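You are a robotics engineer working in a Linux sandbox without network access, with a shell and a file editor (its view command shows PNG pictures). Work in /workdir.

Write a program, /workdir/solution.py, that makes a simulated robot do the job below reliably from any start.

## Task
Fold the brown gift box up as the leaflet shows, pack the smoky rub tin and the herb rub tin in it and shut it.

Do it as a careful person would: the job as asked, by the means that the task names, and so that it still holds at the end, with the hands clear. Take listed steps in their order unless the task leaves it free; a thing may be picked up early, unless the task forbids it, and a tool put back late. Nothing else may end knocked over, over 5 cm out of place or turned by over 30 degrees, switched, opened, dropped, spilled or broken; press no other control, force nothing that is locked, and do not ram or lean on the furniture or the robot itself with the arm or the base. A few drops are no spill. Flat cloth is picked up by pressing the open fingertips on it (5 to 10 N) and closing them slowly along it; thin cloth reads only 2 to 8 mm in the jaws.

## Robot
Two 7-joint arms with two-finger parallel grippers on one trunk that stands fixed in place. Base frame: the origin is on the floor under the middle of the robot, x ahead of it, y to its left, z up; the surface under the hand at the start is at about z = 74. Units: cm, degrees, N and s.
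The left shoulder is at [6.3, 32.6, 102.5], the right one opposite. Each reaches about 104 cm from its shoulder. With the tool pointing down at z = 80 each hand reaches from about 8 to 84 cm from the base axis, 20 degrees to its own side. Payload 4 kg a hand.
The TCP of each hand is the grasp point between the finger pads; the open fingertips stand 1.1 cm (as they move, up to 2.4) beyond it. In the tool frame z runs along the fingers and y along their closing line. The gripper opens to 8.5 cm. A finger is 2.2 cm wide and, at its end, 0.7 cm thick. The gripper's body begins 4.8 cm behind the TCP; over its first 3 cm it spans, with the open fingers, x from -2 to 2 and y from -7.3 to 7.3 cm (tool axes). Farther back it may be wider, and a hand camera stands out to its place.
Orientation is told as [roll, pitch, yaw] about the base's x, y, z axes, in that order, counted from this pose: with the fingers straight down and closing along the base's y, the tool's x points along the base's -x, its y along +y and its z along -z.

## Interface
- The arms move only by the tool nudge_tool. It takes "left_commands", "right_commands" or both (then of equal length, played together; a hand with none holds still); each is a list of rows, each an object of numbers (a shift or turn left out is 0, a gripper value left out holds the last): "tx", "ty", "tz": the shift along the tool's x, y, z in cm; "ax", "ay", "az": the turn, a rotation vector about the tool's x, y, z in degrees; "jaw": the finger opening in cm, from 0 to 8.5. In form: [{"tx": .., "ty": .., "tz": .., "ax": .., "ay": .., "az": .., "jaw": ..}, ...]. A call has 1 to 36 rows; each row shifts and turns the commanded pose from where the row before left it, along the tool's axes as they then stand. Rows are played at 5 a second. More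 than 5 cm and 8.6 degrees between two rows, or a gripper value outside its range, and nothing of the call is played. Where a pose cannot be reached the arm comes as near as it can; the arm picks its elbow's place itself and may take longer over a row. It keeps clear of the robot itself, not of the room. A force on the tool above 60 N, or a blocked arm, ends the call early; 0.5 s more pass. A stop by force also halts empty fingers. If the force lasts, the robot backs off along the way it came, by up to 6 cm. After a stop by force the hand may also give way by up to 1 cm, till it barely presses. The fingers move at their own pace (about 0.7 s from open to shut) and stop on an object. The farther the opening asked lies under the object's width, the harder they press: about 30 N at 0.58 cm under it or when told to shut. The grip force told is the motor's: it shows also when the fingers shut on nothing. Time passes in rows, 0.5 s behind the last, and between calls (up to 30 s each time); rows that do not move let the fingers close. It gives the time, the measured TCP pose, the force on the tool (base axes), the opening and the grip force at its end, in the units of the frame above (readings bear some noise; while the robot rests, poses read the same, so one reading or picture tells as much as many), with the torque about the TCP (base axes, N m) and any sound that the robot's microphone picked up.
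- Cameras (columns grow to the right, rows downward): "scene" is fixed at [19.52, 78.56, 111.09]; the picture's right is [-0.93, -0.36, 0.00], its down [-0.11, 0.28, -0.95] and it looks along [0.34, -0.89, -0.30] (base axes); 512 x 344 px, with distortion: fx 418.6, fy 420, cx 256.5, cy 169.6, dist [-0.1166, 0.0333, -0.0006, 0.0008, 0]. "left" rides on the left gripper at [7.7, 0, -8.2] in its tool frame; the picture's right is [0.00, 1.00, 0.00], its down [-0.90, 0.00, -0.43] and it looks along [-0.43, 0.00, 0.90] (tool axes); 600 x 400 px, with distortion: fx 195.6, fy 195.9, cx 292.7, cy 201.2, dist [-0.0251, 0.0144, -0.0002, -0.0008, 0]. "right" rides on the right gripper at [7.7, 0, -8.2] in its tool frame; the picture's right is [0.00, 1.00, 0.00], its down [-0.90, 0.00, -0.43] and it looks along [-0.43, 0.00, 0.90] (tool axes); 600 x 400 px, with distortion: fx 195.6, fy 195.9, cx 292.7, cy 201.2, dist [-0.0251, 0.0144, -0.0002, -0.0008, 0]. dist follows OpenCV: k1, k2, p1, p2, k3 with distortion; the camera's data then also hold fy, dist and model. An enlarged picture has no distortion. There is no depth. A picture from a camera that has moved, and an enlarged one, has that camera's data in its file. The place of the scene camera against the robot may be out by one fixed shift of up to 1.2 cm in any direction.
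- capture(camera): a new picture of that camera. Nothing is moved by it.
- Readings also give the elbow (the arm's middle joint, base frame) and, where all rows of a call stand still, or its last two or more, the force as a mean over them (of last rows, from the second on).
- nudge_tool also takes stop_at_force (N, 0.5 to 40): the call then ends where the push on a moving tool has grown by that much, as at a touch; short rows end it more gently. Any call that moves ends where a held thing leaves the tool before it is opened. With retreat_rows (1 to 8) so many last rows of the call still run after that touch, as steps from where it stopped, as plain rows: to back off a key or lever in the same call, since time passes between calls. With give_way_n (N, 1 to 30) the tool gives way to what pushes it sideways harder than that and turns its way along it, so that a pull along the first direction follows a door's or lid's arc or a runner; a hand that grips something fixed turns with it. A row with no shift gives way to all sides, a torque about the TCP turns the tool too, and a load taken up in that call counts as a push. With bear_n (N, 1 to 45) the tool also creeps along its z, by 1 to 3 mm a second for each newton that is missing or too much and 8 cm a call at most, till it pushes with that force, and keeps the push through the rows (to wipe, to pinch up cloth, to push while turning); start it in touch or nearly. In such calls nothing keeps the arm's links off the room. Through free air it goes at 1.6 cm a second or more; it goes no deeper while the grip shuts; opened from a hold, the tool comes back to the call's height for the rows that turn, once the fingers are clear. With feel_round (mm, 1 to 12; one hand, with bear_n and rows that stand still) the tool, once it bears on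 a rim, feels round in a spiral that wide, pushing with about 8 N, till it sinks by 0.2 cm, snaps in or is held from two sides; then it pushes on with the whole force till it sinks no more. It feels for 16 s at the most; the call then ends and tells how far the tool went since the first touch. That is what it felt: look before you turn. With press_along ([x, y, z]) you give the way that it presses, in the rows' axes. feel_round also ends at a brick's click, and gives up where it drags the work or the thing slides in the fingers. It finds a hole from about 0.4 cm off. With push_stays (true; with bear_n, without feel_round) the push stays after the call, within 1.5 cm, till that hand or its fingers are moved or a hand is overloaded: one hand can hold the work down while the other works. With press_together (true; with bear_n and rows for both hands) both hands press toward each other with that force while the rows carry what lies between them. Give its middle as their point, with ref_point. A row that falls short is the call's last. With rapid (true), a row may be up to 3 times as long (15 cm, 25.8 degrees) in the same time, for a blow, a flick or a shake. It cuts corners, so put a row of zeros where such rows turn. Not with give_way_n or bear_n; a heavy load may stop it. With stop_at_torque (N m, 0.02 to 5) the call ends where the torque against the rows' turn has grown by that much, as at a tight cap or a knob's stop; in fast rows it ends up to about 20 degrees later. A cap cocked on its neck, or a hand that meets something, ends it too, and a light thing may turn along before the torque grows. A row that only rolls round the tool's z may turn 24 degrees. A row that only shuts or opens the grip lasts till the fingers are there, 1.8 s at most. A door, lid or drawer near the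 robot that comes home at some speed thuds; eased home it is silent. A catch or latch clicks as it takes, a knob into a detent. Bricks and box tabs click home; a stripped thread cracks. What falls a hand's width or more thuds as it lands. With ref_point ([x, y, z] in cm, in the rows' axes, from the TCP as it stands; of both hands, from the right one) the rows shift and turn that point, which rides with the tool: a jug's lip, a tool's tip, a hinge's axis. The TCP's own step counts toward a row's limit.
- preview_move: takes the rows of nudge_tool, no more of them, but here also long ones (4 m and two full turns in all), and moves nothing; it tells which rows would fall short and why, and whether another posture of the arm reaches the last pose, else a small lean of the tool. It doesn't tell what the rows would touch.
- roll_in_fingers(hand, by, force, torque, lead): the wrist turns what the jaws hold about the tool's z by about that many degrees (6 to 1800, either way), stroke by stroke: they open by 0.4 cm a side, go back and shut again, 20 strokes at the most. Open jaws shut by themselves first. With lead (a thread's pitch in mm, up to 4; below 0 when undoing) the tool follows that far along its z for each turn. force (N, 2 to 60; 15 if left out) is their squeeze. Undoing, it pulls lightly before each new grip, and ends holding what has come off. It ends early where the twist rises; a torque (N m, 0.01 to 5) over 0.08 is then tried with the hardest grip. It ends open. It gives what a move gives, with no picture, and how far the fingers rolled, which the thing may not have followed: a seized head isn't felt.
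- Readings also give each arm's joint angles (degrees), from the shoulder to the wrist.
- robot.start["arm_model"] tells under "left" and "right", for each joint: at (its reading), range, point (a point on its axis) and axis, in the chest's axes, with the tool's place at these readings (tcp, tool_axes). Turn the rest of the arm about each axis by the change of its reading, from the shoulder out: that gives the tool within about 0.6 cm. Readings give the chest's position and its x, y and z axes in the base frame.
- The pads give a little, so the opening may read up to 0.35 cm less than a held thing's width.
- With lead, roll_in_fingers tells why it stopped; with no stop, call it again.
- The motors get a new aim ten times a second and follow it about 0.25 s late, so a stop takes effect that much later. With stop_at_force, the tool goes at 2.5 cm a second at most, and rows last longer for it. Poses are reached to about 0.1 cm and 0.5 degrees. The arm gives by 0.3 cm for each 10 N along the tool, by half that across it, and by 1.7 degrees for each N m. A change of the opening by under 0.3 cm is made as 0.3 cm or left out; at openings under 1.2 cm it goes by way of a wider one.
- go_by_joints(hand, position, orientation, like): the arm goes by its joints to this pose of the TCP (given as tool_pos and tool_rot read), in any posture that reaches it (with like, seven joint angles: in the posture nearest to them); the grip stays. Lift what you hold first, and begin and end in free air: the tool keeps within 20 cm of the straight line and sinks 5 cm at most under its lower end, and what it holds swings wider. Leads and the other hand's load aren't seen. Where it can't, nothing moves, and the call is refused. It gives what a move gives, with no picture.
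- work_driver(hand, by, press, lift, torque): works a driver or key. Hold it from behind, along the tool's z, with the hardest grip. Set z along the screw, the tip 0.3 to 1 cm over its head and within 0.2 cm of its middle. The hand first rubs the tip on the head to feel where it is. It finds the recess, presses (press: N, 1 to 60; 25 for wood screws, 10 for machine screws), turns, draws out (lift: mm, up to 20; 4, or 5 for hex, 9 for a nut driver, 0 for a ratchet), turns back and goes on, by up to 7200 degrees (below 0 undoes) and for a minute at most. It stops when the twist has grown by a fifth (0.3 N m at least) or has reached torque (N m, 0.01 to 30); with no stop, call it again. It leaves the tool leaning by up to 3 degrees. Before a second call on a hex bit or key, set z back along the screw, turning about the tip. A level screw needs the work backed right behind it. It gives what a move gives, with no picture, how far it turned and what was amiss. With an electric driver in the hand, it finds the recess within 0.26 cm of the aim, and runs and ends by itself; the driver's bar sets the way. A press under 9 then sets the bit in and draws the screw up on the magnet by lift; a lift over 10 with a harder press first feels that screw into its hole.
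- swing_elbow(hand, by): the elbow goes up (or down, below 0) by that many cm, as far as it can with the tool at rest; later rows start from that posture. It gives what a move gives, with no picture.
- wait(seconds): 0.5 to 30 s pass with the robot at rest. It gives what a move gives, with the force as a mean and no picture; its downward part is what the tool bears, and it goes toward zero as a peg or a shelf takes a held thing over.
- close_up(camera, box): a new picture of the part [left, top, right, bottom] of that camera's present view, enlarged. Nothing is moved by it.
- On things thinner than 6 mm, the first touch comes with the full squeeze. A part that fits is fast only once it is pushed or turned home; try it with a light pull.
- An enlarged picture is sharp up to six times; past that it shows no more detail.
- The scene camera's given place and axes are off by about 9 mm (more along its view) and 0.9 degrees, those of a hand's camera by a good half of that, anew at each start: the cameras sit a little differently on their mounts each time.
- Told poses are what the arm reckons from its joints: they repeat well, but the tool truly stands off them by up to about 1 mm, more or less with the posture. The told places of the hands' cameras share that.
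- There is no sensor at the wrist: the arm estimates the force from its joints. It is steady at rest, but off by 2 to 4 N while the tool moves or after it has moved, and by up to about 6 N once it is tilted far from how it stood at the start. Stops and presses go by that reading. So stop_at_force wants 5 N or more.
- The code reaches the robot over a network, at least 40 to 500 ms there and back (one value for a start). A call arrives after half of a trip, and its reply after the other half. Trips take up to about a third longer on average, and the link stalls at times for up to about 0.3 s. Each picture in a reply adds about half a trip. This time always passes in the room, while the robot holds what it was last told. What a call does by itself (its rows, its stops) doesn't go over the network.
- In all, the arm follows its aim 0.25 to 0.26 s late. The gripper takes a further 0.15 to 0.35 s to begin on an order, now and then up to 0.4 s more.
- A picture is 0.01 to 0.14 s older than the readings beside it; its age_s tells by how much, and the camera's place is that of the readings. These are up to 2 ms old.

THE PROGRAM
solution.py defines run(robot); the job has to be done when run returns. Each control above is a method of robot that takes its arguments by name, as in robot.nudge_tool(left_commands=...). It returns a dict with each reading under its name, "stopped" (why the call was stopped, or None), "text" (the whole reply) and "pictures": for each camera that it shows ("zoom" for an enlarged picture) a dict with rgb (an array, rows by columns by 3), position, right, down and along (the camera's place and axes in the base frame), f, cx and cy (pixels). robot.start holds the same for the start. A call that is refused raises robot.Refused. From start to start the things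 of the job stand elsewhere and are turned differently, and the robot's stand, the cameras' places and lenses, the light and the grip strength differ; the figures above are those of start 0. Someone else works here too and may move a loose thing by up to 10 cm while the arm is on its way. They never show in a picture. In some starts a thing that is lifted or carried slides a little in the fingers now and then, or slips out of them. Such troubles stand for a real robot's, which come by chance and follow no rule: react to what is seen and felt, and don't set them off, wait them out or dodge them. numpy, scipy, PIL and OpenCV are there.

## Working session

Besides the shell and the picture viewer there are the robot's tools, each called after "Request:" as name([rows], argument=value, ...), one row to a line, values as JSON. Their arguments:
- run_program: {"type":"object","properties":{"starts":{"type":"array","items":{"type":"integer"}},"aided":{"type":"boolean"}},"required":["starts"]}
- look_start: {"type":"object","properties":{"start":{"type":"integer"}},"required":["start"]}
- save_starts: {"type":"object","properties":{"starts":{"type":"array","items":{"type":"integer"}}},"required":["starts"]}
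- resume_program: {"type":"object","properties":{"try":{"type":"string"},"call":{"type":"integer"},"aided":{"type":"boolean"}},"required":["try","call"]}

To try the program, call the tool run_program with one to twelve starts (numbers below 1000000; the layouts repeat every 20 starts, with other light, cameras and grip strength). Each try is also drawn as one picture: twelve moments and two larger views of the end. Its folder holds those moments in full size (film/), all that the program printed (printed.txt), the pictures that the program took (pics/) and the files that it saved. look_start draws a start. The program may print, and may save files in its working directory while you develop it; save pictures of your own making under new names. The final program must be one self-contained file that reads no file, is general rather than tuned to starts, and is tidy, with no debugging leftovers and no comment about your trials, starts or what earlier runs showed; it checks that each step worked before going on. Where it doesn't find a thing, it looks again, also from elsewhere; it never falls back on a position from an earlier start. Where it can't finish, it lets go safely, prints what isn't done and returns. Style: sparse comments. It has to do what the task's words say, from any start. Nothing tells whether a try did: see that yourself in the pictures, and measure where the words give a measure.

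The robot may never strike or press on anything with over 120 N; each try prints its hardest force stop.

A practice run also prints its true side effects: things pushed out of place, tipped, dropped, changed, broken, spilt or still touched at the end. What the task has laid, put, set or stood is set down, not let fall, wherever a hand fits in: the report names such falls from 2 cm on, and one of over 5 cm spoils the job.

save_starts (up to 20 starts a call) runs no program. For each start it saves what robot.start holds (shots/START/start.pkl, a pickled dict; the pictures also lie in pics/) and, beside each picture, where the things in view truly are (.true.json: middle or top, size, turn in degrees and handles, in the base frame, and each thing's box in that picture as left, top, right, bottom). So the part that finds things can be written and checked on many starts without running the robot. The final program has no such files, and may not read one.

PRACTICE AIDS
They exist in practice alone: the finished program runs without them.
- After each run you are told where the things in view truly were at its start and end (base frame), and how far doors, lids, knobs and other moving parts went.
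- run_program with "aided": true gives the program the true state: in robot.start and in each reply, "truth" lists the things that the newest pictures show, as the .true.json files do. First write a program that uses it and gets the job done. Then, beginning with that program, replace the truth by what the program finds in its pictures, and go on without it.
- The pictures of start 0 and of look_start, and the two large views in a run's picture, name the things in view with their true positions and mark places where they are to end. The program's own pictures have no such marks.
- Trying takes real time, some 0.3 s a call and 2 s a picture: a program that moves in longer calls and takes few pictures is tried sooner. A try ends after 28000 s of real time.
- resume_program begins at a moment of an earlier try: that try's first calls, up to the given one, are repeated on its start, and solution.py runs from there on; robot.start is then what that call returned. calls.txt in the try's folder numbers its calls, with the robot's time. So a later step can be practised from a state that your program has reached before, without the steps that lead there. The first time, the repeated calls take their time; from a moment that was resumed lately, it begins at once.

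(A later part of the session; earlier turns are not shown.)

```bash
cd /workdir && cat src/a_core.py src/b_card.py
```

```text
"""Folds the gift box as its leaflet shows, packs the two rub tins and shuts it."""
import itertools
import math
import re
from typing import NamedTuple

import cv2
import numpy as np
from scipy import ndimage, optimize, spatial
from scipy.spatial.transform import Rotation

HANDS = ('left', 'right')
SIDE = {'left': -1, 'right': 1}
OTHER = {'left': 'right', 'right': 'left'}
X, Y, Z = np.eye(3)
DOWN = np.diag([-1.0, 1.0, -1.0])
TABLE = 74.0
CARD = 0.3
PAD = 0.75
OPEN = 8.5
JAW_STEP = 0.31
FAST, EASY, SLOW, CREEP = 4.0, 1.5, 0.7, 0.35  # cm a row


class Failed(Exception):
    pass


def sin(degrees):
    return math.sin(math.radians(degrees))


def cos(degrees):
    return math.cos(math.radians(degrees))


def unit(v):
    return np.asarray(v, float) / np.linalg.norm(v)


def turn(axis, degrees):
    return cv2.Rodrigues(unit(axis) * math.radians(degrees))[0]


def rotvec(R):
    return Rotation.from_matrix(R).as_rotvec()


def wrap(degrees):
    return (degrees + 180) % 360 - 180


def finger_length(jaw):
    return float(np.interp(jaw, [0, 2, 4, 6, 7.5, 8.5], [2.36, 2.36, 2.21, 1.86, 1.46, 1.08]))


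class Pose(NamedTuple):
    """A hand's pose, by the point midway between its fingertips, and the pace of the way there."""
    tip: np.ndarray
    R: np.ndarray
    jaw: float
    step: float = FAST

    @property
    def tcp(self):
        return self.tip - self.R[:, 2] * finger_length(self.jaw)

    def but(self, shift=0, **changes):
        return self._replace(tip=self.tip + shift, **changes)

    def backed(self, by, **changes):
        return self.but(-self.R[:, 2] * by, **changes)


class Frame(NamedTuple):
    """The box's frame: x to its right, y to its lid, z up from the table. side = -1 mirrors x."""
    x: float
    y: float
    yaw: float
    z: float = TABLE
    side: int = 1

    def of(self, hand):
        return self._replace(side=SIDE[hand])

    def vector(self, v):
        return turn(Z, self.yaw) @ (np.asarray(v, float) * (self.side, 1, 1))

    def point(self, p):
        return self.vector(p) + (self.x, self.y, self.z)

    def local(self, p):
        return turn(Z, -self.yaw) @ (np.asarray(p, float) - (self.x, self.y, self.z)) * (self.side, 1, 1)

    def pose(self, tip, up, camera, jaw, step=FAST):
        """up runs from the fingertips to the wrist; camera is the side that the camera stands on."""
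        z = -unit(self.vector(up))
        y = unit(np.cross(z, self.vector(camera)))
        return Pose(self.point(tip), np.column_stack([np.cross(y, z), y, z]), jaw, step)


def blend(a, b, t):
    return Pose(a.tip + (b.tip - a.tip) * t, a.R @ cv2.Rodrigues(rotvec(a.R.T @ b.R) * t)[0], a.jaw + (b.jaw - a.jaw) * t, b.step)


def between(a, b):
    """Rows from a to b at b's pace."""
    length = max(np.linalg.norm(b.tip - a.tip), np.linalg.norm(b.tcp - a.tcp), abs(b.jaw - a.jaw) / 2)
    swing = np.degrees(np.linalg.norm(rotvec(a.R.T @ b.R)))
    n = max(1, math.ceil(length / b.step - 0.01), math.ceil(swing / np.clip(7 * b.step, 3, 8.4) - 0.01))
    return [blend(a, b, t) for t in np.arange(1, n + 1) / n]


def rows_along(start, waypoints):
    rows = []
    for pose in waypoints:
        rows += between(rows[-1] if rows else start, pose)
    return rows


def hand_spheres(pose):
    """Centres and radii of spheres that cover a hand."""
    parts = [(0, 0, -10, 4), (0, 0, -15, 4.4), (0, 0, -22, 4.6), (0, 0, -30, 4.6), (7.9, 0, -11.9, 2.3), (-5.2, 0, -12.4, 2.4)]
    for s in (-1, 1):
        half = pose.jaw / 2
        parts += [(0, s * (half + 0.4), -1, 1.2), (0, s * (half + 1.5), -4.6, 1.6), (0, s * (4.8 + half / 4), -8.8, 1.6), (6, 3 * s, -18.4, 2.3)]
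    parts = np.array(parts)
    return pose.tip + parts[:, :3] @ pose.R.T, parts[:, 3]


def joined(*parts):
    return [np.concatenate(column) for column in zip(*parts)]


def clearance(some, others):
    (p, r), (q, s) = some, others
    return float((np.linalg.norm(p[:, None] - q, axis=2) - r[:, None] - s).min())


class Linkage:
    """One arm's joints, to tell which poses it reaches and in what posture."""
    EASY_POSTURE = np.array([-8, 30, -42, 82, 20, 76, 145.0])

    def __init__(self, model, chest):
        self.at, self.limits = np.array(model['at']), np.array(model['range'])
        self.points, self.axes = np.array(model['point']) + chest, np.array([unit(a) for a in model['axis']])
        self.tcp, self.R = np.array(model['tcp']) + chest, np.array(model['tool_axes']).T
        self.handedness = np.sign(self.axes[6] @ self.R[:, 2])

    def forward(self, q):
        R, t, points, axes = np.eye(3), np.zeros(3), [], []
        for p, a, angle in zip(self.points, self.axes, q - self.at):
            points.append(R @ p + t)
            axes.append(R @ a)
            M = turn(a, angle)
            t, R = t + R @ (p - M @ p), R @ M
        return R @ self.tcp + t, R @ self.R, np.array(points), np.array(axes)

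    def solve(self, pose, q=None):
        """Joint angles for a pose, reached from q or afresh, and the degrees that are left to the nearest limit."""
        fresh = q is None
        q = (self.EASY_POSTURE if fresh else q).copy()
        for _ in range(60):
            tcp, R, points, axes = self.forward(q)
            error = np.r_[(pose.tcp - tcp) / 30, rotvec(pose.R @ R.T)]
            if np.linalg.norm(error) < 0.003:
                break
            J = np.r_[np.cross(axes, tcp - points).T / 30, axes.T]
            change = np.degrees(J.T @ np.linalg.solve(J @ J.T + 0.002 * np.eye(6), error))
            q += change * min(1, 20 / np.abs(change[:6]).max())
        else:
            return q, -100.0
        if fresh and q[5] < 0:
            q = self.solve(pose, np.r_[q[:4], wrap(q[4] + 180), -q[5], q[6] + 180])[0]
        if fresh:
            q[6] = wrap(q[6])
        room = np.minimum(q - self.limits[:, 0], self.limits[:, 1] - q)
        room[3] = min(room[3], q[3] - 20)
        return q, float(room.min())

    def spheres(self, q):
        joints = self.forward(q)[2]
        return np.concatenate([np.linspace(joints[i], joints[i + 2], 8) for i in (1, 3)]), np.full(16, 5.5)

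    def room(self, poses):
        q, least = None, math.inf
        for pose in poses:
            q, room = self.solve(pose, q)
            least = min(least, room)
        return least


class Arms:
    def __init__(self, robot):
        self.robot = robot
        self.reading = robot.start
        self.linkage = {hand: Linkage(robot.start['arm_model'][hand], robot.start['chest position']) for hand in HANDS}
        self.aim = {hand: self.measured(hand) for hand in HANDS}
        self.wanted = dict(self.aim)
        self.jaw = dict.fromkeys(HANDS, math.inf)
        self.heard = ''

    def measured(self, hand, jaw=None):
        R = Rotation.from_euler('xyz', self.reading[hand + '_tool_rot'], degrees=True).as_matrix() @ DOWN
        jaw = float(np.clip(self.width(hand), 0, OPEN)) if jaw is None else jaw
        return Pose(np.array(self.reading[hand + '_tool_pos']) + R[:, 2] * finger_length(jaw), R, jaw)

    def width(self, hand):
        return self.reading[hand + '_grip_width']

    def force(self, hand):
        return np.array(self.reading[hand + '_ft_force'])

    def spheres(self):
        """Centres and radii of spheres that cover both arms."""
        return joined(*[hand_spheres(self.measured(hand)) for hand in HANDS],
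                      *[self.linkage[hand].spheres(np.array(self.reading[hand + '_joint angles'])) for hand in HANDS])

    def note(self, reply):
        self.reading = reply
        self.heard += str(reply.get('heard', ''))

    def commands(self, hand, rows):
        last, commands = self.aim[hand], []
        jaws = [0.0 if pose.jaw < JAW_STEP else round(min(float(pose.jaw), OPEN), 3) for pose in rows]
        for pose, jaw in zip(rows, jaws):
            values = [*last.R.T @ (pose.tcp - last.tcp), *np.degrees(rotvec(last.R.T @ pose.R))]
            commands.append({key: round(float(v), 4) for key, v in zip(('tx', 'ty', 'tz', 'ax', 'ay', 'az'), values)})
            jaw = jaws[-1] if abs(jaw - jaws[-1]) < JAW_STEP else jaw
            if abs(jaw - self.jaw[hand]) >= JAW_STEP:
                commands[-1]['jaw'] = self.jaw[hand] = jaw
            last = pose
        return commands

    def move(self, paths, stop_at_force=None):
        """Plays the hands' waypoints together. Returns False if a touch ended the move."""
        rows = {hand: rows_along(self.aim[hand], path) for hand, path in paths.items()}
        self.wanted.update({hand: path[-1] for hand, path in paths.items()})
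        options = {'stop_at_force': stop_at_force} if stop_at_force else {}
        for _ in range(16):
            for hand in HANDS:
                if not rows.get(hand) and self.aim[hand] is not self.wanted[hand]:
                    rows[hand] = between(self.aim[hand], self.wanted[hand])
            rows = {hand: r for hand, r in rows.items() if r}
            if not rows:
                return True
            n = min(36, max(map(len, rows.values())))
            batch = {hand: (r + r[-1:] * n)[:n] for hand, r in rows.items()}
            self.note(self.robot.nudge_tool(**{hand + '_commands': self.commands(hand, r) for hand, r in batch.items()}, **options))
            short = {key.split()[0]: text for key, text in self.reading.items() if 'out of reach' in key}
            stop = self.reading['stopped'] or ' '.join(short.values())
            if not stop:
                for hand in batch:
                    rows[hand] = rows[hand][n:]
                    self.aim[hand] = batch[hand][-1] if rows[hand] else self.wanted[hand]
                continue
            # A stop sets both hands' aims to where they stand; falling short sets only that hand's.
            self.jaw.update(dict.fromkeys(batch, math.inf))
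            row = min(int(re.search(r'row (\d+)|$', stop).group(1) or n), n) - 1
            self.aim.update({hand: batch[hand][row] for hand in batch})
            for hand in HANDS if self.reading['stopped'] else short:
                self.aim[hand] = self.measured(hand, self.aim[hand].jaw)
            near = short and all(math.dist(self.aim[hand].tip, batch[hand][row].tip) < 4 for hand in short if hand in batch)
            if not near and 'left the tool' not in stop:
                self.wanted.update({hand: self.aim[hand] for hand in paths})
                if stop_at_force and not short:
                    return False
                raise Failed('the arm was stopped: ' + stop)
            rows = {hand: rows_along(self.aim[hand], r[row + 1:] if near else r[min(row, len(r) - 1):]) for hand, r in rows.items()}
            self.wanted.update({hand: self.aim[hand] for hand in short if not rows.get(hand)})
        self.wanted.update({hand: self.aim[hand] for hand in paths})
        raise Failed('the arm kept stopping')

    def wait(self, seconds):
        self.note(self.robot.wait(seconds=seconds))

    def go(self, hand, *waypoints, **options):
        return self.move({hand: waypoints}, **options)

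    def rise(self, hand, height):
        here = self.aim[hand]
        if here.tip[2] < TABLE + height - 0.1:
            self.go(hand, here.but(Z * (TABLE + height - here.tip[2]), step=FAST))

    def travel(self, hand, pose, height=14, slack=100):
        """Goes through free air to a pose by way of this height over the table, in an easy posture and with the wrist unwound."""
        if math.dist(self.measured(hand).tcp, self.aim[hand].tcp) > 1:
            self.aim[hand] = self.wanted[hand] = self.measured(hand, self.aim[hand].jaw)
        linkage, over = self.linkage[hand], pose.but(Z * max(0, TABLE + height - pose.tip[2]), step=FAST)
        self.rise(hand, height)
        easy, q = linkage.solve(over)[0], np.array(self.reading[hand + '_joint angles'])
        for row in between(self.aim[hand], over):
            q = linkage.solve(row, q)[0]
        if np.abs(q - easy)[:6].max() > slack and self.swing(hand, over, easy):
            return self.go(hand, self.aim[hand].but(jaw=pose.jaw), pose)
        spin = (wrap(q[6]) - q[6]) * linkage.handedness
        way = [blend(self.aim[hand], over, t) for t in (1 / 3, 2 / 3, 1)]
        return self.go(hand, *[p.but(R=p.R @ turn(Z, spin * (i + 1) / 3)) for i, p in enumerate(way)], pose)

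    def swing(self, hand, pose, posture):
        """Goes by the joints to this posture, over the pose. Returns False if the arm finds no way."""
        self.rise(hand, max(pose.tip[2] - TABLE, 20))
        pose = pose.but(Z * max(0, TABLE + 20 - pose.tip[2]), jaw=self.aim[hand].jaw)
        angles = Rotation.from_matrix(pose.R @ DOWN).as_euler('xyz', degrees=True)
        try:
            self.note(self.robot.go_by_joints(hand=hand, position=pose.tcp.tolist(), orientation=angles.tolist(), like=posture.tolist()))
        except self.robot.Refused:
            return False
        self.aim[hand] = self.wanted[hand] = self.measured(hand, pose.jaw)
        return True


# The blank, in its own frame.
HALF_DEPTH = 5.15
WALL, LID = 5.5, 9.95
EAR_X, SIDE_X, WING_X = 8.0, 8.32, 7.2
FRONT, BACK = -1, 1
TIN_RADIUS, TIN_HEIGHT = 2.55, 2.4


def cut_panels():
    """Each panel's parent and outline. An outline starts and ends at the ends of the panel's crease."""
    wide = lambda half: half + [(-x, y) for x, y in half[::-1]]
    deep = lambda half: half + [(x, -y) for x, y in half[::-1]]
    panels = {'floor': (None, wide([(SIDE_X, -HALF_DEPTH), (SIDE_X, HALF_DEPTH)])),
              'front wall': ('floor', wide([(8, -5.15), (8, -10.65), (1, -10.65), (0.7, -9.95), (0.01, -9.65)])),
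              'back wall': ('floor', wide([(8, 5.15), (8, 10.65)])),
              'lid': ('back wall', wide([(7.2, 10.65), (7.2, 20.6)])),
              'tuck': ('lid', wide([(6.65, 20.6), (6.65, 23.2), (6.3, 24.4), (5.6, 25.1), (4.5, 25.4)]))}
    ear = [(8, 5.45), (12.25, 5.45), (12.65, 5.85), (12.65, 8.9), (10.15, 10.3), (8, 10.45)]
    wing = [(7.2, 10.95), (7.9, 11.05), (8.65, 11.4), (9.4, 12), (10.2, 12.85), (11, 13.95), (11.7, 15.15), (11.7, 18.45), (7.2, 20)]
    for hand in HANDS:
        for name, parent, outline in (('outer wall', 'floor', deep([(SIDE_X, 5.3), (13.83, 5.3)])),
                                      ('wall top', f'{hand} outer wall', deep([(13.83, 4.93), (14.52, 4.93)])),
                                      ('inner wall', f'{hand} wall top', deep([(14.52, 4.9), (19.75, 4.65), (19.75, 1), (20.05, 1)])),
                                      ('front ear', 'front wall', [(x, -y) for x, y in ear]),
                                      ('back ear', 'back wall', ear), ('wing', 'lid', wing)):
            panels[f'{hand} {name}'] = parent, [(x * SIDE[hand], y) for x, y in outline]
    return {name: (parent, np.array([(x, y, CARD / 2) for x, y in outline])) for name, (parent, outline) in panels.items()}


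PANELS = cut_panels()


def within(outline, points):
    """Which points lie within a flat outline."""
    a, b = outline[:, None], np.roll(outline, -1, 0)[:, None]
    x, y = points[:, 0], points[:, 1]
    spans = (a[..., 1] > y) != (b[..., 1] > y)
    crossing = a[..., 0] + (y - a[..., 1]) * (b[..., 0] - a[..., 0]) / (b[..., 1] - a[..., 1] + 1e-9)
    return (spans & (x < crossing)).sum(0) % 2 == 1


def edge_points(outline, spacing=0.5):
    """Points along an outline, with the way out of it."""
    points, outward = [], []
    winding = np.sign(np.cross(outline, np.roll(outline, -1, 0))[:, 2].sum())
    for a, b in zip(outline, np.roll(outline, -1, 0)):
        n = round(np.linalg.norm(b - a) / spacing)
        points += [a + (b - a) * (i + 0.5) / n for i in range(n)]
        outward += [np.cross(unit(b - a), Z) * winding] * n
    return np.array(points), np.array(outward)


EDGES = {name: edge_points(outline) for name, (_, outline) in PANELS.items()}


class Card:
    """The blank with its creases folded by these angles, in the box's frame."""

    def __init__(self, folds):
        self.places = {'floor': (np.eye(3), np.zeros(3))}
        for name, (parent, outline) in list(PANELS.items())[1:]:
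            axis, (R, t) = outline[-1] - outline[0], self.places[parent]
            M = turn(axis, folds.get(name, 0) * np.sign(np.cross(axis, outline.mean(0) - outline[0])[2]))
            self.places[name] = R @ M, t + R @ (outline[0] - M @ outline[0])
        parts = [(EDGES[name][0] @ R.T + t, EDGES[name][1] @ R.T, np.tile(R[:, 2], (len(EDGES[name][0]), 1))) for name, (R, t) in self.places.items()]
        self.points, self.outward, self.normals = joined(*parts)
        self.names = np.concatenate([[name] * len(EDGES[name][0]) for name in self.places])

    def edges(self, eye):
        """The edges as they show from this point, their directions, and which of them are in sight."""
        toward = eye - self.points
        face = -np.sign((toward * self.normals).sum(1) * (toward * self.outward).sum(1))
        seen = np.ones(len(self.points), bool)
        for name, (R, t) in self.places.items():
            outline, others = PANELS[name][1], self.names != name
            beside, origin = (self.points + self.outward * 0.45 - t) @ R, (eye - t) @ R
            seen &= ~(others & (np.abs(beside[:, 2] - CARD / 2) < 0.15) & (np.abs(self.normals @ R[:, 2]) > 0.9) & within(outline, beside))
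            own = (self.points + self.outward * 0.1 - t) @ R
            share = (own[:, 2] - CARD / 2) / (own[:, 2] - origin[2] + 1e-9)
            seen &= ~(others & (share > 0.002) & (share < 1) & within(outline, own + (origin - own) * share[:, None]))
        return self.points + self.normals * face[:, None] * CARD / 2, np.cross(self.normals, self.outward), seen
```

```bash
cd /workdir && cat src/d_moves.py src/f_lid.py
```

```text
def along(angle, end=FRONT):
    """Up a front or back wall that is folded by this angle."""
    return np.array([0, end * cos(angle), sin(angle)])


def inward(angle, end=FRONT):
    return np.array([0, -end * sin(angle), cos(angle)])


def on_wall(x, height, angle, off=0.0, end=FRONT):
    return np.array([x, end * HALF_DEPTH, CARD / 2]) + along(angle, end) * height + inward(angle, end) * off


def lean(x=0.0, y=0.0):
    return unit([math.tan(math.radians(x)), math.tan(math.radians(y)), 1])


def touching(box, point, normal, up, camera, step, jaw=0.0, card=CARD / 2):
    """The pose in which the fingertips just touch a panel through this point."""
    pose, normal = box.pose(point, up, camera, jaw, step), unit(box.vector(normal))
    corner = np.abs(normal @ pose.R[:, :2]) @ (1.1, PAD + jaw / 2)
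    return pose.but(normal * (card + corner))


class Handle(NamedTuple):
    """Where a hand clamps the front wall, which serves as the blank's handle."""
    hand: str
    camera: np.ndarray
    x: float = 0.0
    height: float = 1.8
    cant: float = 0.0

    def pose(self, box, angle, jaw=0.0, step=SLOW):
        return box.pose(on_wall(self.x, self.height, angle), along(angle) * cos(self.cant) + X * sin(self.cant), self.camera, jaw, step)


def edge_pusher(box, handle, angle, into, z=0.0, step=CREEP):
    """The outer finger's pad against the front wall's edge."""
    pad = on_wall(handle.x, WALL, angle) + (0, into, z - CARD / 2)
    return box.pose(pad - along(-6) * 2, inward(-6), handle.camera, 4.0, step)


def anchor(box, handle, bearing, camera, z, step=FAST):
    """Shut fingers on the floor, leaning away."""
    away = np.array([sin(bearing), cos(bearing), 0])
    return touching(box, (handle.x / 5, 2.6, CARD / 2 + z), Z, Z * cos(33) + away * sin(33), np.cross(away, Z) * camera, step)


def lift_front_wall(arms, box, handle, bearing, side):
    """One hand holds the floor down; the other pushes on the flat wall's edge, so that friction lifts it, and clamps it."""
    hand, other = handle.hand, OTHER[handle.hand]
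    holder = lambda z, step: anchor(box, handle, bearing, side, z, step)
    pusher = lambda *args: edge_pusher(box, handle, *args)
    arms.move({other: [holder(0.4, EASY), holder(-1.9, CREEP)], hand: [pusher(0, -1.2, 0.6, EASY), pusher(0, -1.2, -0.05)]})
    arms.go(hand, pusher(0, 0.2, -0.2), pusher(0, 1.6, -0.2))
    arms.go(hand, *[pusher(angle, 1.6, 0, SLOW) for angle in (0, 4, 12, 20, 28, 34)], pusher(20, 0.8, 0, SLOW), pusher(0, -0.5, 0, SLOW))
    # The wall now stands a little open, so that its edge comes to lie well up the pad.
    arms.go(hand, pusher(7, 1.5, -0.65), *[pusher(angle, 1.5, -0.65, SLOW) for angle in range(15, 48, 8)])
    arms.go(hand, pusher(60, 1.2, -1.6), handle.pose(box, 84, 3.7, CREEP).but(box.vector((0, 1.7, 0.6))))
    arms.go(hand, *[handle.pose(box, 84, 0, CREEP)] * 4)
    arms.go(other, holder(1, EASY), holder(1, FAST).backed(12))


def overfold(arms, box, handle):
    """Card springs back by half, so the wall is folded far past upright."""
    arms.go(handle.hand, *[handle.pose(box, angle) for angle in range(95, 136, 8)],
            *[handle.pose(box, angle, step=EASY) for angle in range(122, 69, -13)])


def carry(arms, handle, frames, angle):
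    arms.go(handle.hand, *[handle.pose(frame, angle + 2, step=0.9).but(Z * 0.8) for frame in frames], handle.pose(frames[-1], angle - 2))


def over_handle(box, handle, angle):
    return handle.pose(box, max(angle, 76), 4.0)._replace(tip=box.point(on_wall(handle.x, handle.height + 1.2, angle) - Z * 1.2)).backed(6)


def take_handle(arms, box, handle, angle):
    arms.go(handle.hand, over_handle(box, handle, angle).backed(-6, step=EASY))
    arms.go(handle.hand, *[handle.pose(box, max(angle, 76))] * 4)


def drop_handle(arms, box, handle, angle=72):
    open_jaws = handle.pose(box, angle, 3.0, EASY)
    arms.go(handle.hand, handle.pose(box, angle), open_jaws, open_jaws)
    arms.go(handle.hand, open_jaws.backed(7))


def lid_grip(box, x, wall, lid, step=SLOW, jaw=0.0, depth=1.8):
    """Jaws over the tuck and on the lid; both angles are taken from the table."""
    return box.pose(on_wall(x, WALL, wall, end=BACK) + along(lid, BACK) * (LID - depth), along(lid, BACK), -X, jaw, step)


def lid_reach(box):
    return box.pose((3, 18.6, 8.0), along(18, BACK), -X, 8.0, EASY).backed(1.4)


def clamp_flat_lid(arms, box, handle, height):
    """The handle tips the blank, so that the other hand's jaws get round the lid, which stands this far off the table."""
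    hand, other = handle.hand, OTHER[handle.hand]
    reach = lid_reach(box.of(other)).but(Z * height)
    offer = lambda angle, lift: handle.pose(box, angle, step=EASY).but(Z * lift)
    arms.travel(other, reach.backed(12, step=FAST))
    arms.go(hand, offer(55, 2), offer(40, 4), offer(28, 5))
    arms.go(other, reach)
    arms.go(other, *[reach.backed(-1.4, jaw=0.0)] * 3)
    arms.move({hand: [offer(45, 3), offer(65, 1), offer(80, 0)], other: [lid_grip(box.of(other), 3, 38, 45)]})


def clamp_raised_lid(arms, box, handle, wall, lid):
    hand, reach = OTHER[handle.hand], lid_grip(box.of(OTHER[handle.hand]), 3, wall, lid, EASY, 7.0)
    arms.travel(hand, reach.backed(11, step=FAST), 22)
    arms.go(hand, reach.backed(0.7))
    arms.go(hand, *[reach.but(jaw=0.0)] * 3)


def bear_down(arms, hand, pose):
    """Presses down from a pose with a bounded force, and gives the crease time to set."""
    press = 0
    for _ in range(9):
        press += np.clip((36 - arms.force(hand)[2]) / 16, -0.4, 0.45)
        arms.go(hand, *[pose.but(-Z * press)] * 2)
    arms.wait(14)


def fold_back_wall(arms, box, handle, start):
    """The lid serves as the crank that folds the back wall far over. Its ears meet the side flaps and give way only slowly."""
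    hand, other = handle.hand, OTHER[handle.hand]
    crank = lambda *args: lid_grip(box.of(other), 3, *args)
    arms.go(other, *[crank(wall, lid) for wall, lid in ((50, 60), (65, 75)) if wall > start], crank(80, 88))
    arms.move({other: [crank(95, 92), crank(110, 92), crank(125, 94), crank(135, 96)], hand: [handle.pose(box, 60)]})
    arms.go(other, crank(150, 96), crank(162, 96, CREEP))
    bear_down(arms, other, crank(163, 96, CREEP))
    arms.move({other: [crank(140, 98), crank(120, 95), crank(100, 85), crank(90, 70)], hand: [handle.pose(box, 60)] * 8 + [handle.pose(box, 75)]})
    free = crank(90, 70, EASY, 3.0)
    arms.go(other, free, free)
    arms.go(other, free.backed(9))


def lid_way(angle):
    """Along the lid or its tuck, tipped forward from upright by this angle."""
    return along(90 + angle, BACK)


def lid_face(angle):
    return -inward(90 + angle, BACK)


def on_lid(x, reach, angle):
    return on_wall(x, WALL, 90, end=BACK) + lid_way(angle) * reach


def lid_corner(box, angle, jaw=0.0, step=SLOW, cant=42):
    """Jaws on the lid's corner, between the tuck and a wing."""
    return box.pose(on_lid(4.0, LID - 1.6, angle), lid_way(angle) * cos(cant) + X * sin(cant), X, jaw, step)


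def over_lid(box, angle):
    return lid_corner(box, -12, 7.0, FAST)._replace(tip=lid_corner(box, angle).backed(2.5).tip).backed(6.5)


def take_lid(arms, hand, box, angle):
    reach = over_lid(box.of(hand), angle).backed(-8, step=EASY)
    arms.go(hand, reach, lid_corner(box.of(hand), -14, 3.0).backed(0.5))
    arms.go(hand, *[lid_corner(box.of(hand), -12)] * 4)


def drop_lid(arms, hand, box, angle):
    free = lid_corner(box.of(hand), angle, 3.0, EASY)
    arms.go(hand, free.but(jaw=0.0), free, free)
    arms.go(hand, free.backed(9))


def fold_wing(arms, hand, box, lid=-12, last=172):
    box = box.of(hand)

    def finger(angle, step=EASY, gap=0.0):
        point = on_lid(WING_X + 3.3 * cos(angle), 6.0, lid) - lid_face(lid) * 3.3 * sin(angle)
        normal = X * sin(angle) + lid_face(lid) * cos(angle)
        up = lid_way(lid) * cos(58) + X * sin(58) - lid_face(lid) * np.interp(angle, [0, 160], [0, 0.25])
        return touching(box, point + normal * gap, normal, up, turn(up, 35 * box.side) @ -Y, step)

    first = finger(-5, gap=1.2)
    arms.travel(hand, first.backed(7, step=FAST), 16)
    arms.go(hand, first, *[finger(angle, EASY if angle < 100 else SLOW) for angle in (*range(0, last - 5, 20), last)])
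    arms.go(hand, *[finger(angle) for angle in range(last - 20, 70, -20)], finger(80, gap=1.0), finger(80, FAST, 1.0).backed(8))


def tuck_grip(box, lid, tuck, jaw=0.0, step=SLOW, cant=20):
    way_up = lid_way(lid + tuck)
    return box.pose(on_lid(0.5, LID, lid) + way_up * 1.3, way_up * cos(cant) + X * sin(cant), X, jaw, step)


def carry_by_lid(arms, hand, frames):
    arms.go(hand, *[lid_corner(frame.of(hand), -12).but(Z * 0.3) for frame in frames], lid_corner(frames[-1].of(hand), -12))


def drop_lid_upward(arms, hand, box):
    loose, upright = lid_corner(box.of(hand), -15, 1.8, EASY), tuck_grip(box.of(hand), -18, 0, 3.0, EASY)
    arms.go(hand, loose, loose, upright, upright.backed(6))


def over_tuck(box, lid):
    return tuck_grip(box, -15, 0, 5.0, FAST)._replace(tip=tuck_grip(box, lid, 0).tip).backed(6)


def take_tuck(arms, hand, box, lid):
    arms.go(hand, over_tuck(box.of(hand), lid).backed(-6, step=EASY), tuck_grip(box.of(hand), -15, 0, 2.5))
    arms.go(hand, *[tuck_grip(box.of(hand), -15, 0)] * 3)


def bend_tuck(arms, hand, box, last=112):
    """The tuck is bent no farther than need be, for its spring keeps the lid shut. Then it draws the lid half down."""
    grip = lambda *args: tuck_grip(box.of(hand), *args)
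    arms.go(hand, *[grip(-15 - tuck / 9, tuck).but(-Z * 0.2) for tuck in range(14, last + 1, 14)])
    arms.go(hand, *[grip(lid, np.interp(lid, [-20, 20, 58], [90, 55, 28])).but(-Z * 0.2) for lid in range(-20, 59, 13)])
    free = grip(28, 52, 3.0, EASY)
    arms.go(hand, grip(43, 40), grip(28, 52), free, free)
    arms.go(hand, free.backed(6))


def backstop(box, gap, step):
    return touching(box, (2, HALF_DEPTH + gap, 4.2), Y, (0.82, 0.42, 0.38), -Y, step)


def tucking(box, lid, tuck, step=SLOW, gap=0.0, jaw=4.5, reach=3.2):
    """The front finger is on the tuck; the rear one stands over the lid."""
    face = lid_face(lid + tuck)
    point = on_lid(2, LID, lid) + lid_way(lid + tuck) * reach + face * (CARD / 2 + gap)
    below = reach * sin(tuck) - CARD / 2 * cos(tuck) + CARD / 2 + 0.2
    tilt = max(0, lid - 90 + math.degrees(math.asin(min(1, below / jaw))))
    across = np.array([0, cos(tilt), sin(tilt)])
    return box.pose(point + across * jaw / 2, (0, -sin(tilt), cos(tilt)), -X, jaw, step)


def tuck_in(arms, hand, box):
    box, other = box.of(OTHER[hand]), OTHER[hand]
    arms.travel(other, backstop(box, 1.8, FAST).backed(5), 14)
    arms.go(other, backstop(box, 1.8, EASY), backstop(box, 0, SLOW))
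    arms.travel(hand, tucking(box, 26, 55, FAST, 2.5), 22)
    arms.go(hand, *[tucking(box, *angles) for angles in ((26, 55), (36, 65), (44, 78), (50, 92))])
    arms.go(hand, *[tucking(box, *angles) for angles in ((53, 104), (55, 116))])
    arms.go(hand, *[tucking(box, *angles, CREEP) for angles in ((61, 116), (67, 113))])
    press = lambda y, z, step=SLOW: box.pose((2, y, z), Z, -X, 4.5, step)
    arms.go(hand, press(-3.3, 7.3), press(-4.0, 6.6), press(-4.0, 5.3))
    arms.go(hand, press(-4.0, 8), press(-4.0, 14, FAST))
    arms.go(other, backstop(box, 1.5, EASY), backstop(box, 1.5, FAST).backed(10))


class Tongs(NamedTuple):
    """How a hand holds a tin. The jaws stand aslant, as they have room only across the box's corner."""
    hand: str
    tilt: float = 0.0

    def pose(self, place, height, jaw=4.3, step=FAST):
        return Pose(np.array([*place[:2], TABLE + height]), turn(Z, -SIDE[self.hand] * 48) @ DOWN @ turn(Y, self.tilt), jaw, step)


def take_tin(arms, tongs, place, jaw):
    height = place[2] - TABLE - TIN_HEIGHT + 0.8
    arms.go(tongs.hand, tongs.pose(place, height + 3.2, jaw, EASY), tongs.pose(place, height, jaw, EASY))
    arms.go(tongs.hand, *[tongs.pose(place, height)] * 3)


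def holds_tin(arms, hand):
    return 4.65 < arms.width(hand) < 5.4


def round_the_lid(box, start):
    """Places by which a tin from behind the box gets to its side."""
    x, y, _ = box.local(start)
    x = math.copysign(max(abs(x), 22), x)
    return [box.point((x, y, 0)), box.point((math.copysign(22, x), min(y, 6), 0)), box.point((math.copysign(17, x), 0, 0))] if y > 2 else []


def tin_way(tongs, places, things):
    """The legs of a tin's way: low over the bare table, and higher from where something is to be crossed."""
    legs, height = [[tongs.pose(places[0], 2.2, step=EASY)]], 2.2
    for start, end in zip(places, places[1:]):
        for place in np.linspace(start, end, 30):
            needed = things[np.linalg.norm((things - place)[:, :2], axis=1) < 9, 2].max(initial=0) - TABLE + 2.7
            if needed > height + 0.5:
                legs.append([tongs.pose(place, height, step=2.5), tongs.pose(place, needed, step=2.5)])
                height = needed
        legs.append([tongs.pose(end, height, step=2.5)])
    return legs


def set_tin(arms, tongs, place, floor, jaw):
    arms.go(tongs.hand, tongs.pose(place, floor + 2, step=EASY), tongs.pose(place, floor + 0.75, step=CREEP))
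    arms.go(tongs.hand, *[tongs.pose(place, floor + 0.75, jaw, EASY)] * 3)
    arms.go(tongs.hand, tongs.pose(place, 9, jaw, EASY))
```

```bash
cd /workdir; cat dev/mk.sh; cat dev/stat.py
```

```text
#!/bin/bash
cd /workdir; cat src/*.py dev/aid.py "$@" > solution.py; python3 -m py_compile solution.py && rm -rf __pycache__
"""One line a try: the true angles at telling moments."""
import sys,re
for d in sys.argv[1:]:
    A={}; out=[]; L=open(d+'/log.txt').read().split('\n'); pushes=0; prev=''; fmax=0
    for l in L:
        w=l.split()
        if not w: continue
        if w[0] in ('==','PRINT','END','STOP','KEY','TEXT','tin','check','swing','plan','errors'):
            if w[0]=='PRINT': out.append('<'+l[6:60]+'>')
            if w[0]=='STOP' and 'left the tool' not in l: out.append('<'+l[15:75]+'>')
            continue
        before=dict(A); A.update({k:int(v) for k,v in re.findall(r'\b([A-Z]+)=(-?\d+)',l)})
        for f in re.findall(r':F(-?\d+),(-?\d+),(-?\d+)',l): fmax=max(fmax,sum(int(x)**2 for x in f)**.5)
        t=w[0]
        if t.startswith('liftfronwall') and int(t[12:])%7 in (2,4): out.append(('F'+str(max([abs(int(x)) for f in re.findall(r':F(-?\d+),(-?\d+)',l) for x in f],default='?'))) if int(t[12:])%7==2 else f"FW{A.get('FW')}")
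        if t=='foldbackwall3' and prev=='foldbackwall2' and A.get('BW',0)<110: out.append(f"BW{A.get('BW')}")
        if t=='foldear4': out.append('/'.join(str(A[k]) for k in A if k.endswith('E') and before.get(k)!=A[k]))
        if t=='rollinnewall1': out.append(f"|BW{A.get('BW')}")
        if t.startswith('lockinnewall'): pushes=int(t[12:])
        if prev.startswith('lockinnewall') and not t.startswith('lockinnewall'): out.append(f"p{pushes-4}{'c' if 'click' in l else ' NOCLICK'}")
        if t=='foldwing2': out.append('W'+'/'.join(str(A[k]) for k in ('LLW','RLW') if before.get(k)!=A.get(k)))
        if t=='bendtuck4': out.append(f"L{A.get('L')} T{A.get('TF')}")
        prev=t
    print(d[-3:],*out,f'max{fmax:.0f}N')
```

```bash
cd /workdir && ls runs | tail -5; ls runs/040* | head -30; for d in runs/040*/*/ ; do [ -f $d/log.txt ] && echo $d && grep -E '^lockinnewall' $d/log.txt | cut -c1-220 | head -14; done 2>/dev/null | head -120
```

```text
040_start173
040_start176
040_start177
040_start178
040_start179
runs/040_start164:
aims.txt
calls.txt
film
film.png
log.txt
pics
printed.txt
rec.pk
solution.py

runs/040_start166:
aims.txt
calls.txt
film
film.png
log.txt
pics
printed.txt
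rec.pk
solution.py

runs/040_start168:
aims.txt
calls.txt
film
film.png
log.txt
pics
printed.txt
```

```bash
cd /workdir && for d in runs/040_start16[469] runs/040_start17[0126]; do echo $d; grep -E '^lockinnewall' $d/log.txt | cut -c1-170; done
```

```text
runs/040_start164
lockinnewall1 470s RIW=64 R:w2.74 
lockinnewall2 473s RFE=90 RWT=71 RIW=109 box(47.8,-2.7,0.5) -91 t2 R:F0,-4,-11 w0.97 e0.6 
lockinnewall3 475s RWT=76 RIW=104 box(47.8,-2.4,-0.1) -91 t0 R:F-7,-7,27 e1.2 
lockinnewall4 477s RWT=85 RIW=95 BW=88 R:F-5,-6,19 e1.0 click
lockinnewall5 479s box(47.6,-2.7,0.0) -91 t0 R:F-1,1,0 w2.95 click
lockinnewall6 481s  click
lockinnewall1 547s LIW=56 L:w2.77 
lockinnewall2 550s LWT=69 LIW=111 LFE=90 box(47.9,-2.3,0.5) -92 t3 L:F2,0,-13 w1.01 R:e0.9 
lockinnewall3 552s LWT=71 box(47.9,-2.6,-0.1) -92 t0 L:F-4,6,23 e1.3 
lockinnewall4 553s LWT=82 LIW=98 L:F-7,8,33 e1.8 R:F0,1,9 click
lockinnewall5 556s LIW=96 L:F0,-1,0 w3.02 click
lockinnewall6 558s  click
runs/040_start166
lockinnewall1 468s RIW=61 R:w2.52 
lockinnewall2 471s LOW=4 RFE=90 RWT=70 RIW=109 box(47.9,-2.1,0.5) -90 t4 R:F0,-4,-8 w1.07 
lockinnewall3 474s LOW=1 RWT=81 RIW=100 box(47.9,-1.8,-0.1) -89 t0 R:F-1,-5,19 w0.95 e1.1 click
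lockinnewall4 476s BW=88 R:F0,1,0 w2.95 click
lockinnewall5 478s  click
lockinnewall1 542s LBE=92 LIW=60 L:w2.60 
lockinnewall2 546s LBE=90 LFE=90 LWT=71 LIW=108 box(47.8,-1.7,0.5) -90 t3 L:F1,1,-11 w1.05 R:e0.8 
lockinnewall3 548s LWT=81 LIW=99 box(47.8,-2.0,-0.1) -90 t0 L:F-2,5,18 w0.95 e0.9 click
lockinnewall4 550s  L:F1,-1,0 w2.95 click
lockinnewall5 551s  click
runs/040_start169
lockinnewall1 466s RIW=68 R:w2.66 
lockinnewall2 469s RFE=90 RWT=69 RIW=111 box(48.4,-2.1,0.6) -90 t3 L:e0.9 R:F0,-1,-15 w0.96 
lockinnewall3 471s box(48.4,-1.9,-0.1) -90 t0 R:F-3,-6,24 e1.3 
lockinnewall4 472s RWT=82 RIW=98 R:F-6,-6,32 e1.8 click
lockinnewall5 474s RIW=96 BW=88 R:F0,0,0 w3.03 click
lockinnewall6 476s  click
lockinnewall1 544s LFE=93 LIW=59 L:w2.55 
lockinnewall2 547s LFE=90 LWT=69 LIW=111 box(48.4,-1.6,0.5) -90 t3 L:F-1,0,-12 w0.96 R:e0.8 
lockinnewall3 549s box(48.4,-1.8,-0.1) -91 t0 L:F-4,5,25 e1.3 
lockinnewall4 550s LWT=82 LIW=99 L:F-7,6,36 e1.8 click
lockinnewall5 553s LIW=97 L:F-1,-1,1 w3.03 click
lockinnewall6 555s  click
runs/040_start170
lockinnewall1 564s RIW=65 RWT=90 R:w2.80 
lockinnewall2 567s RBE=90 RIW=110 RWT=70 RFE=90 box(48.2,-2.1,0.5) -90 t3 R:F2,-2,-10 w1.00 
lockinnewall3 570s RIW=100 RWT=81 BW=88 box(48.2,-1.9,-0.1) -89 t0 R:F-2,-7,20 e0.9 click
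lockinnewall4 572s  R:F0,-2,1 w3.04 click
lockinnewall5 574s  click
lockinnewall1 648s LIW=59 L:w2.72 
lockinnewall2 651s LIW=109 LWT=70 LBE=90 LFE=90 box(48.4,-1.6,0.5) -89 t3 L:F1,1,-12 w1.04 e0.9 R:e0.9 
lockinnewall3 654s LIW=100 LWT=81 box(48.3,-1.9,-0.1) -90 t0 L:F-2,5,18 R:e0.6 click
lockinnewall4 656s  L:F1,1,-1 w2.96 e0.6 click
lockinnewall5 658s  L:e0.7 click
runs/040_start171
lockinnewall1 541s RIW=66 BW=84 R:F0,2,2 w2.72 
lockinnewall2 544s RIW=112 RWT=67 LOW=3 RFE=90 box(48.2,-2.3,0.6) -89 t4 R:F-2,-2,-12 w1.04 
lockinnewall3 546s RIW=108 RWT=72 LOW=1 box(48.2,-2.0,-0.1) -89 t0 R:F-5,-4,19 e1.1 
lockinnewall4 547s RIW=98 RWT=82 BW=86 R:F-7,-4,25 e1.4 click
lockinnewall5 550s BW=88 R:F-1,2,2 w2.96 click
lockinnewall6 552s  click
lockinnewall1 627s LIW=57 L:w2.68 
lockinnewall2 630s LIW=111 LWT=69 LBE=90 LFE=90 box(48.2,-1.9,0.4) -90 t3 L:F-1,1,-11 w1.00 R:e0.8 
lockinnewall3 633s LIW=100 LWT=80 box(48.3,-2.1,-0.1) -91 t0 L:F-4,5,21 e1.3 R:e0.6 click
lockinnewall4 635s  L:F0,0,0 w2.96 click
lockinnewall5 637s  click
runs/040_start172
lockinnewall1 526s RIW=65 R:w2.73 
lockinnewall2 529s RWT=68 RIW=110 LOW=4 box(48.0,-2.4,0.6) -90 t4 R:F0,-2,-11 w1.09 
lockinnewall3 532s RWT=80 RIW=100 LOW=1 box(48.0,-2.1,-0.1) -90 t0 R:F-4,-7,18 w0.96 e1.2 click
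lockinnewall4 534s BW=88 R:F1,1,1 w2.96 click
lockinnewall5 536s  click
lockinnewall1 609s LFE=94 LIW=59 L:w2.73 
lockinnewall2 613s LFE=90 LWT=71 LIW=109 box(47.8,-2.0,0.5) -91 t3 L:F0,2,-10 w1.04 e0.6 R:e0.8 
lockinnewall3 615s LWT=81 LIW=100 box(47.8,-2.3,-0.1) -91 t0 L:F-2,2,18 w0.91 click
lockinnewall4 618s  L:F0,0,1 w2.96 click
lockinnewall5 620s  click
runs/040_start176
lockinnewall1 498s BW=83 RIW=68 R:w2.72 
lockinnewall2 501s RIW=111 RWT=69 box(48.4,-2.0,0.6) -90 t3 L:e0.9 R:F-1,-1,-14 w0.95 
lockinnewall3 503s RIW=109 RWT=71 box(48.4,-1.8,-0.1) -90 t0 R:F-6,-4,25 e1.1 
lockinnewall4 504s RIW=98 RWT=83 R:F-8,-5,31 e1.5 click
lockinnewall5 506s BW=88 RFE=89 RIW=96 R:F0,1,0 w3.03 click
lockinnewall6 508s  click
lockinnewall1 573s LIW=59 LFE=94 L:w2.52 
lockinnewall2 576s LBE=90 LWT=69 LIW=111 LFE=90 box(48.3,-1.3,0.4) -90 t3 L:F3,2,-10 w0.95 R:e0.7 
lockinnewall3 578s LWT=80 LIW=101 box(48.3,-1.6,-0.1) -90 t0 L:F-2,8,25 e1.3 click
lockinnewall4 580s  L:F2,-1,1 w3.03 click
lockinnewall5 582s  click
```

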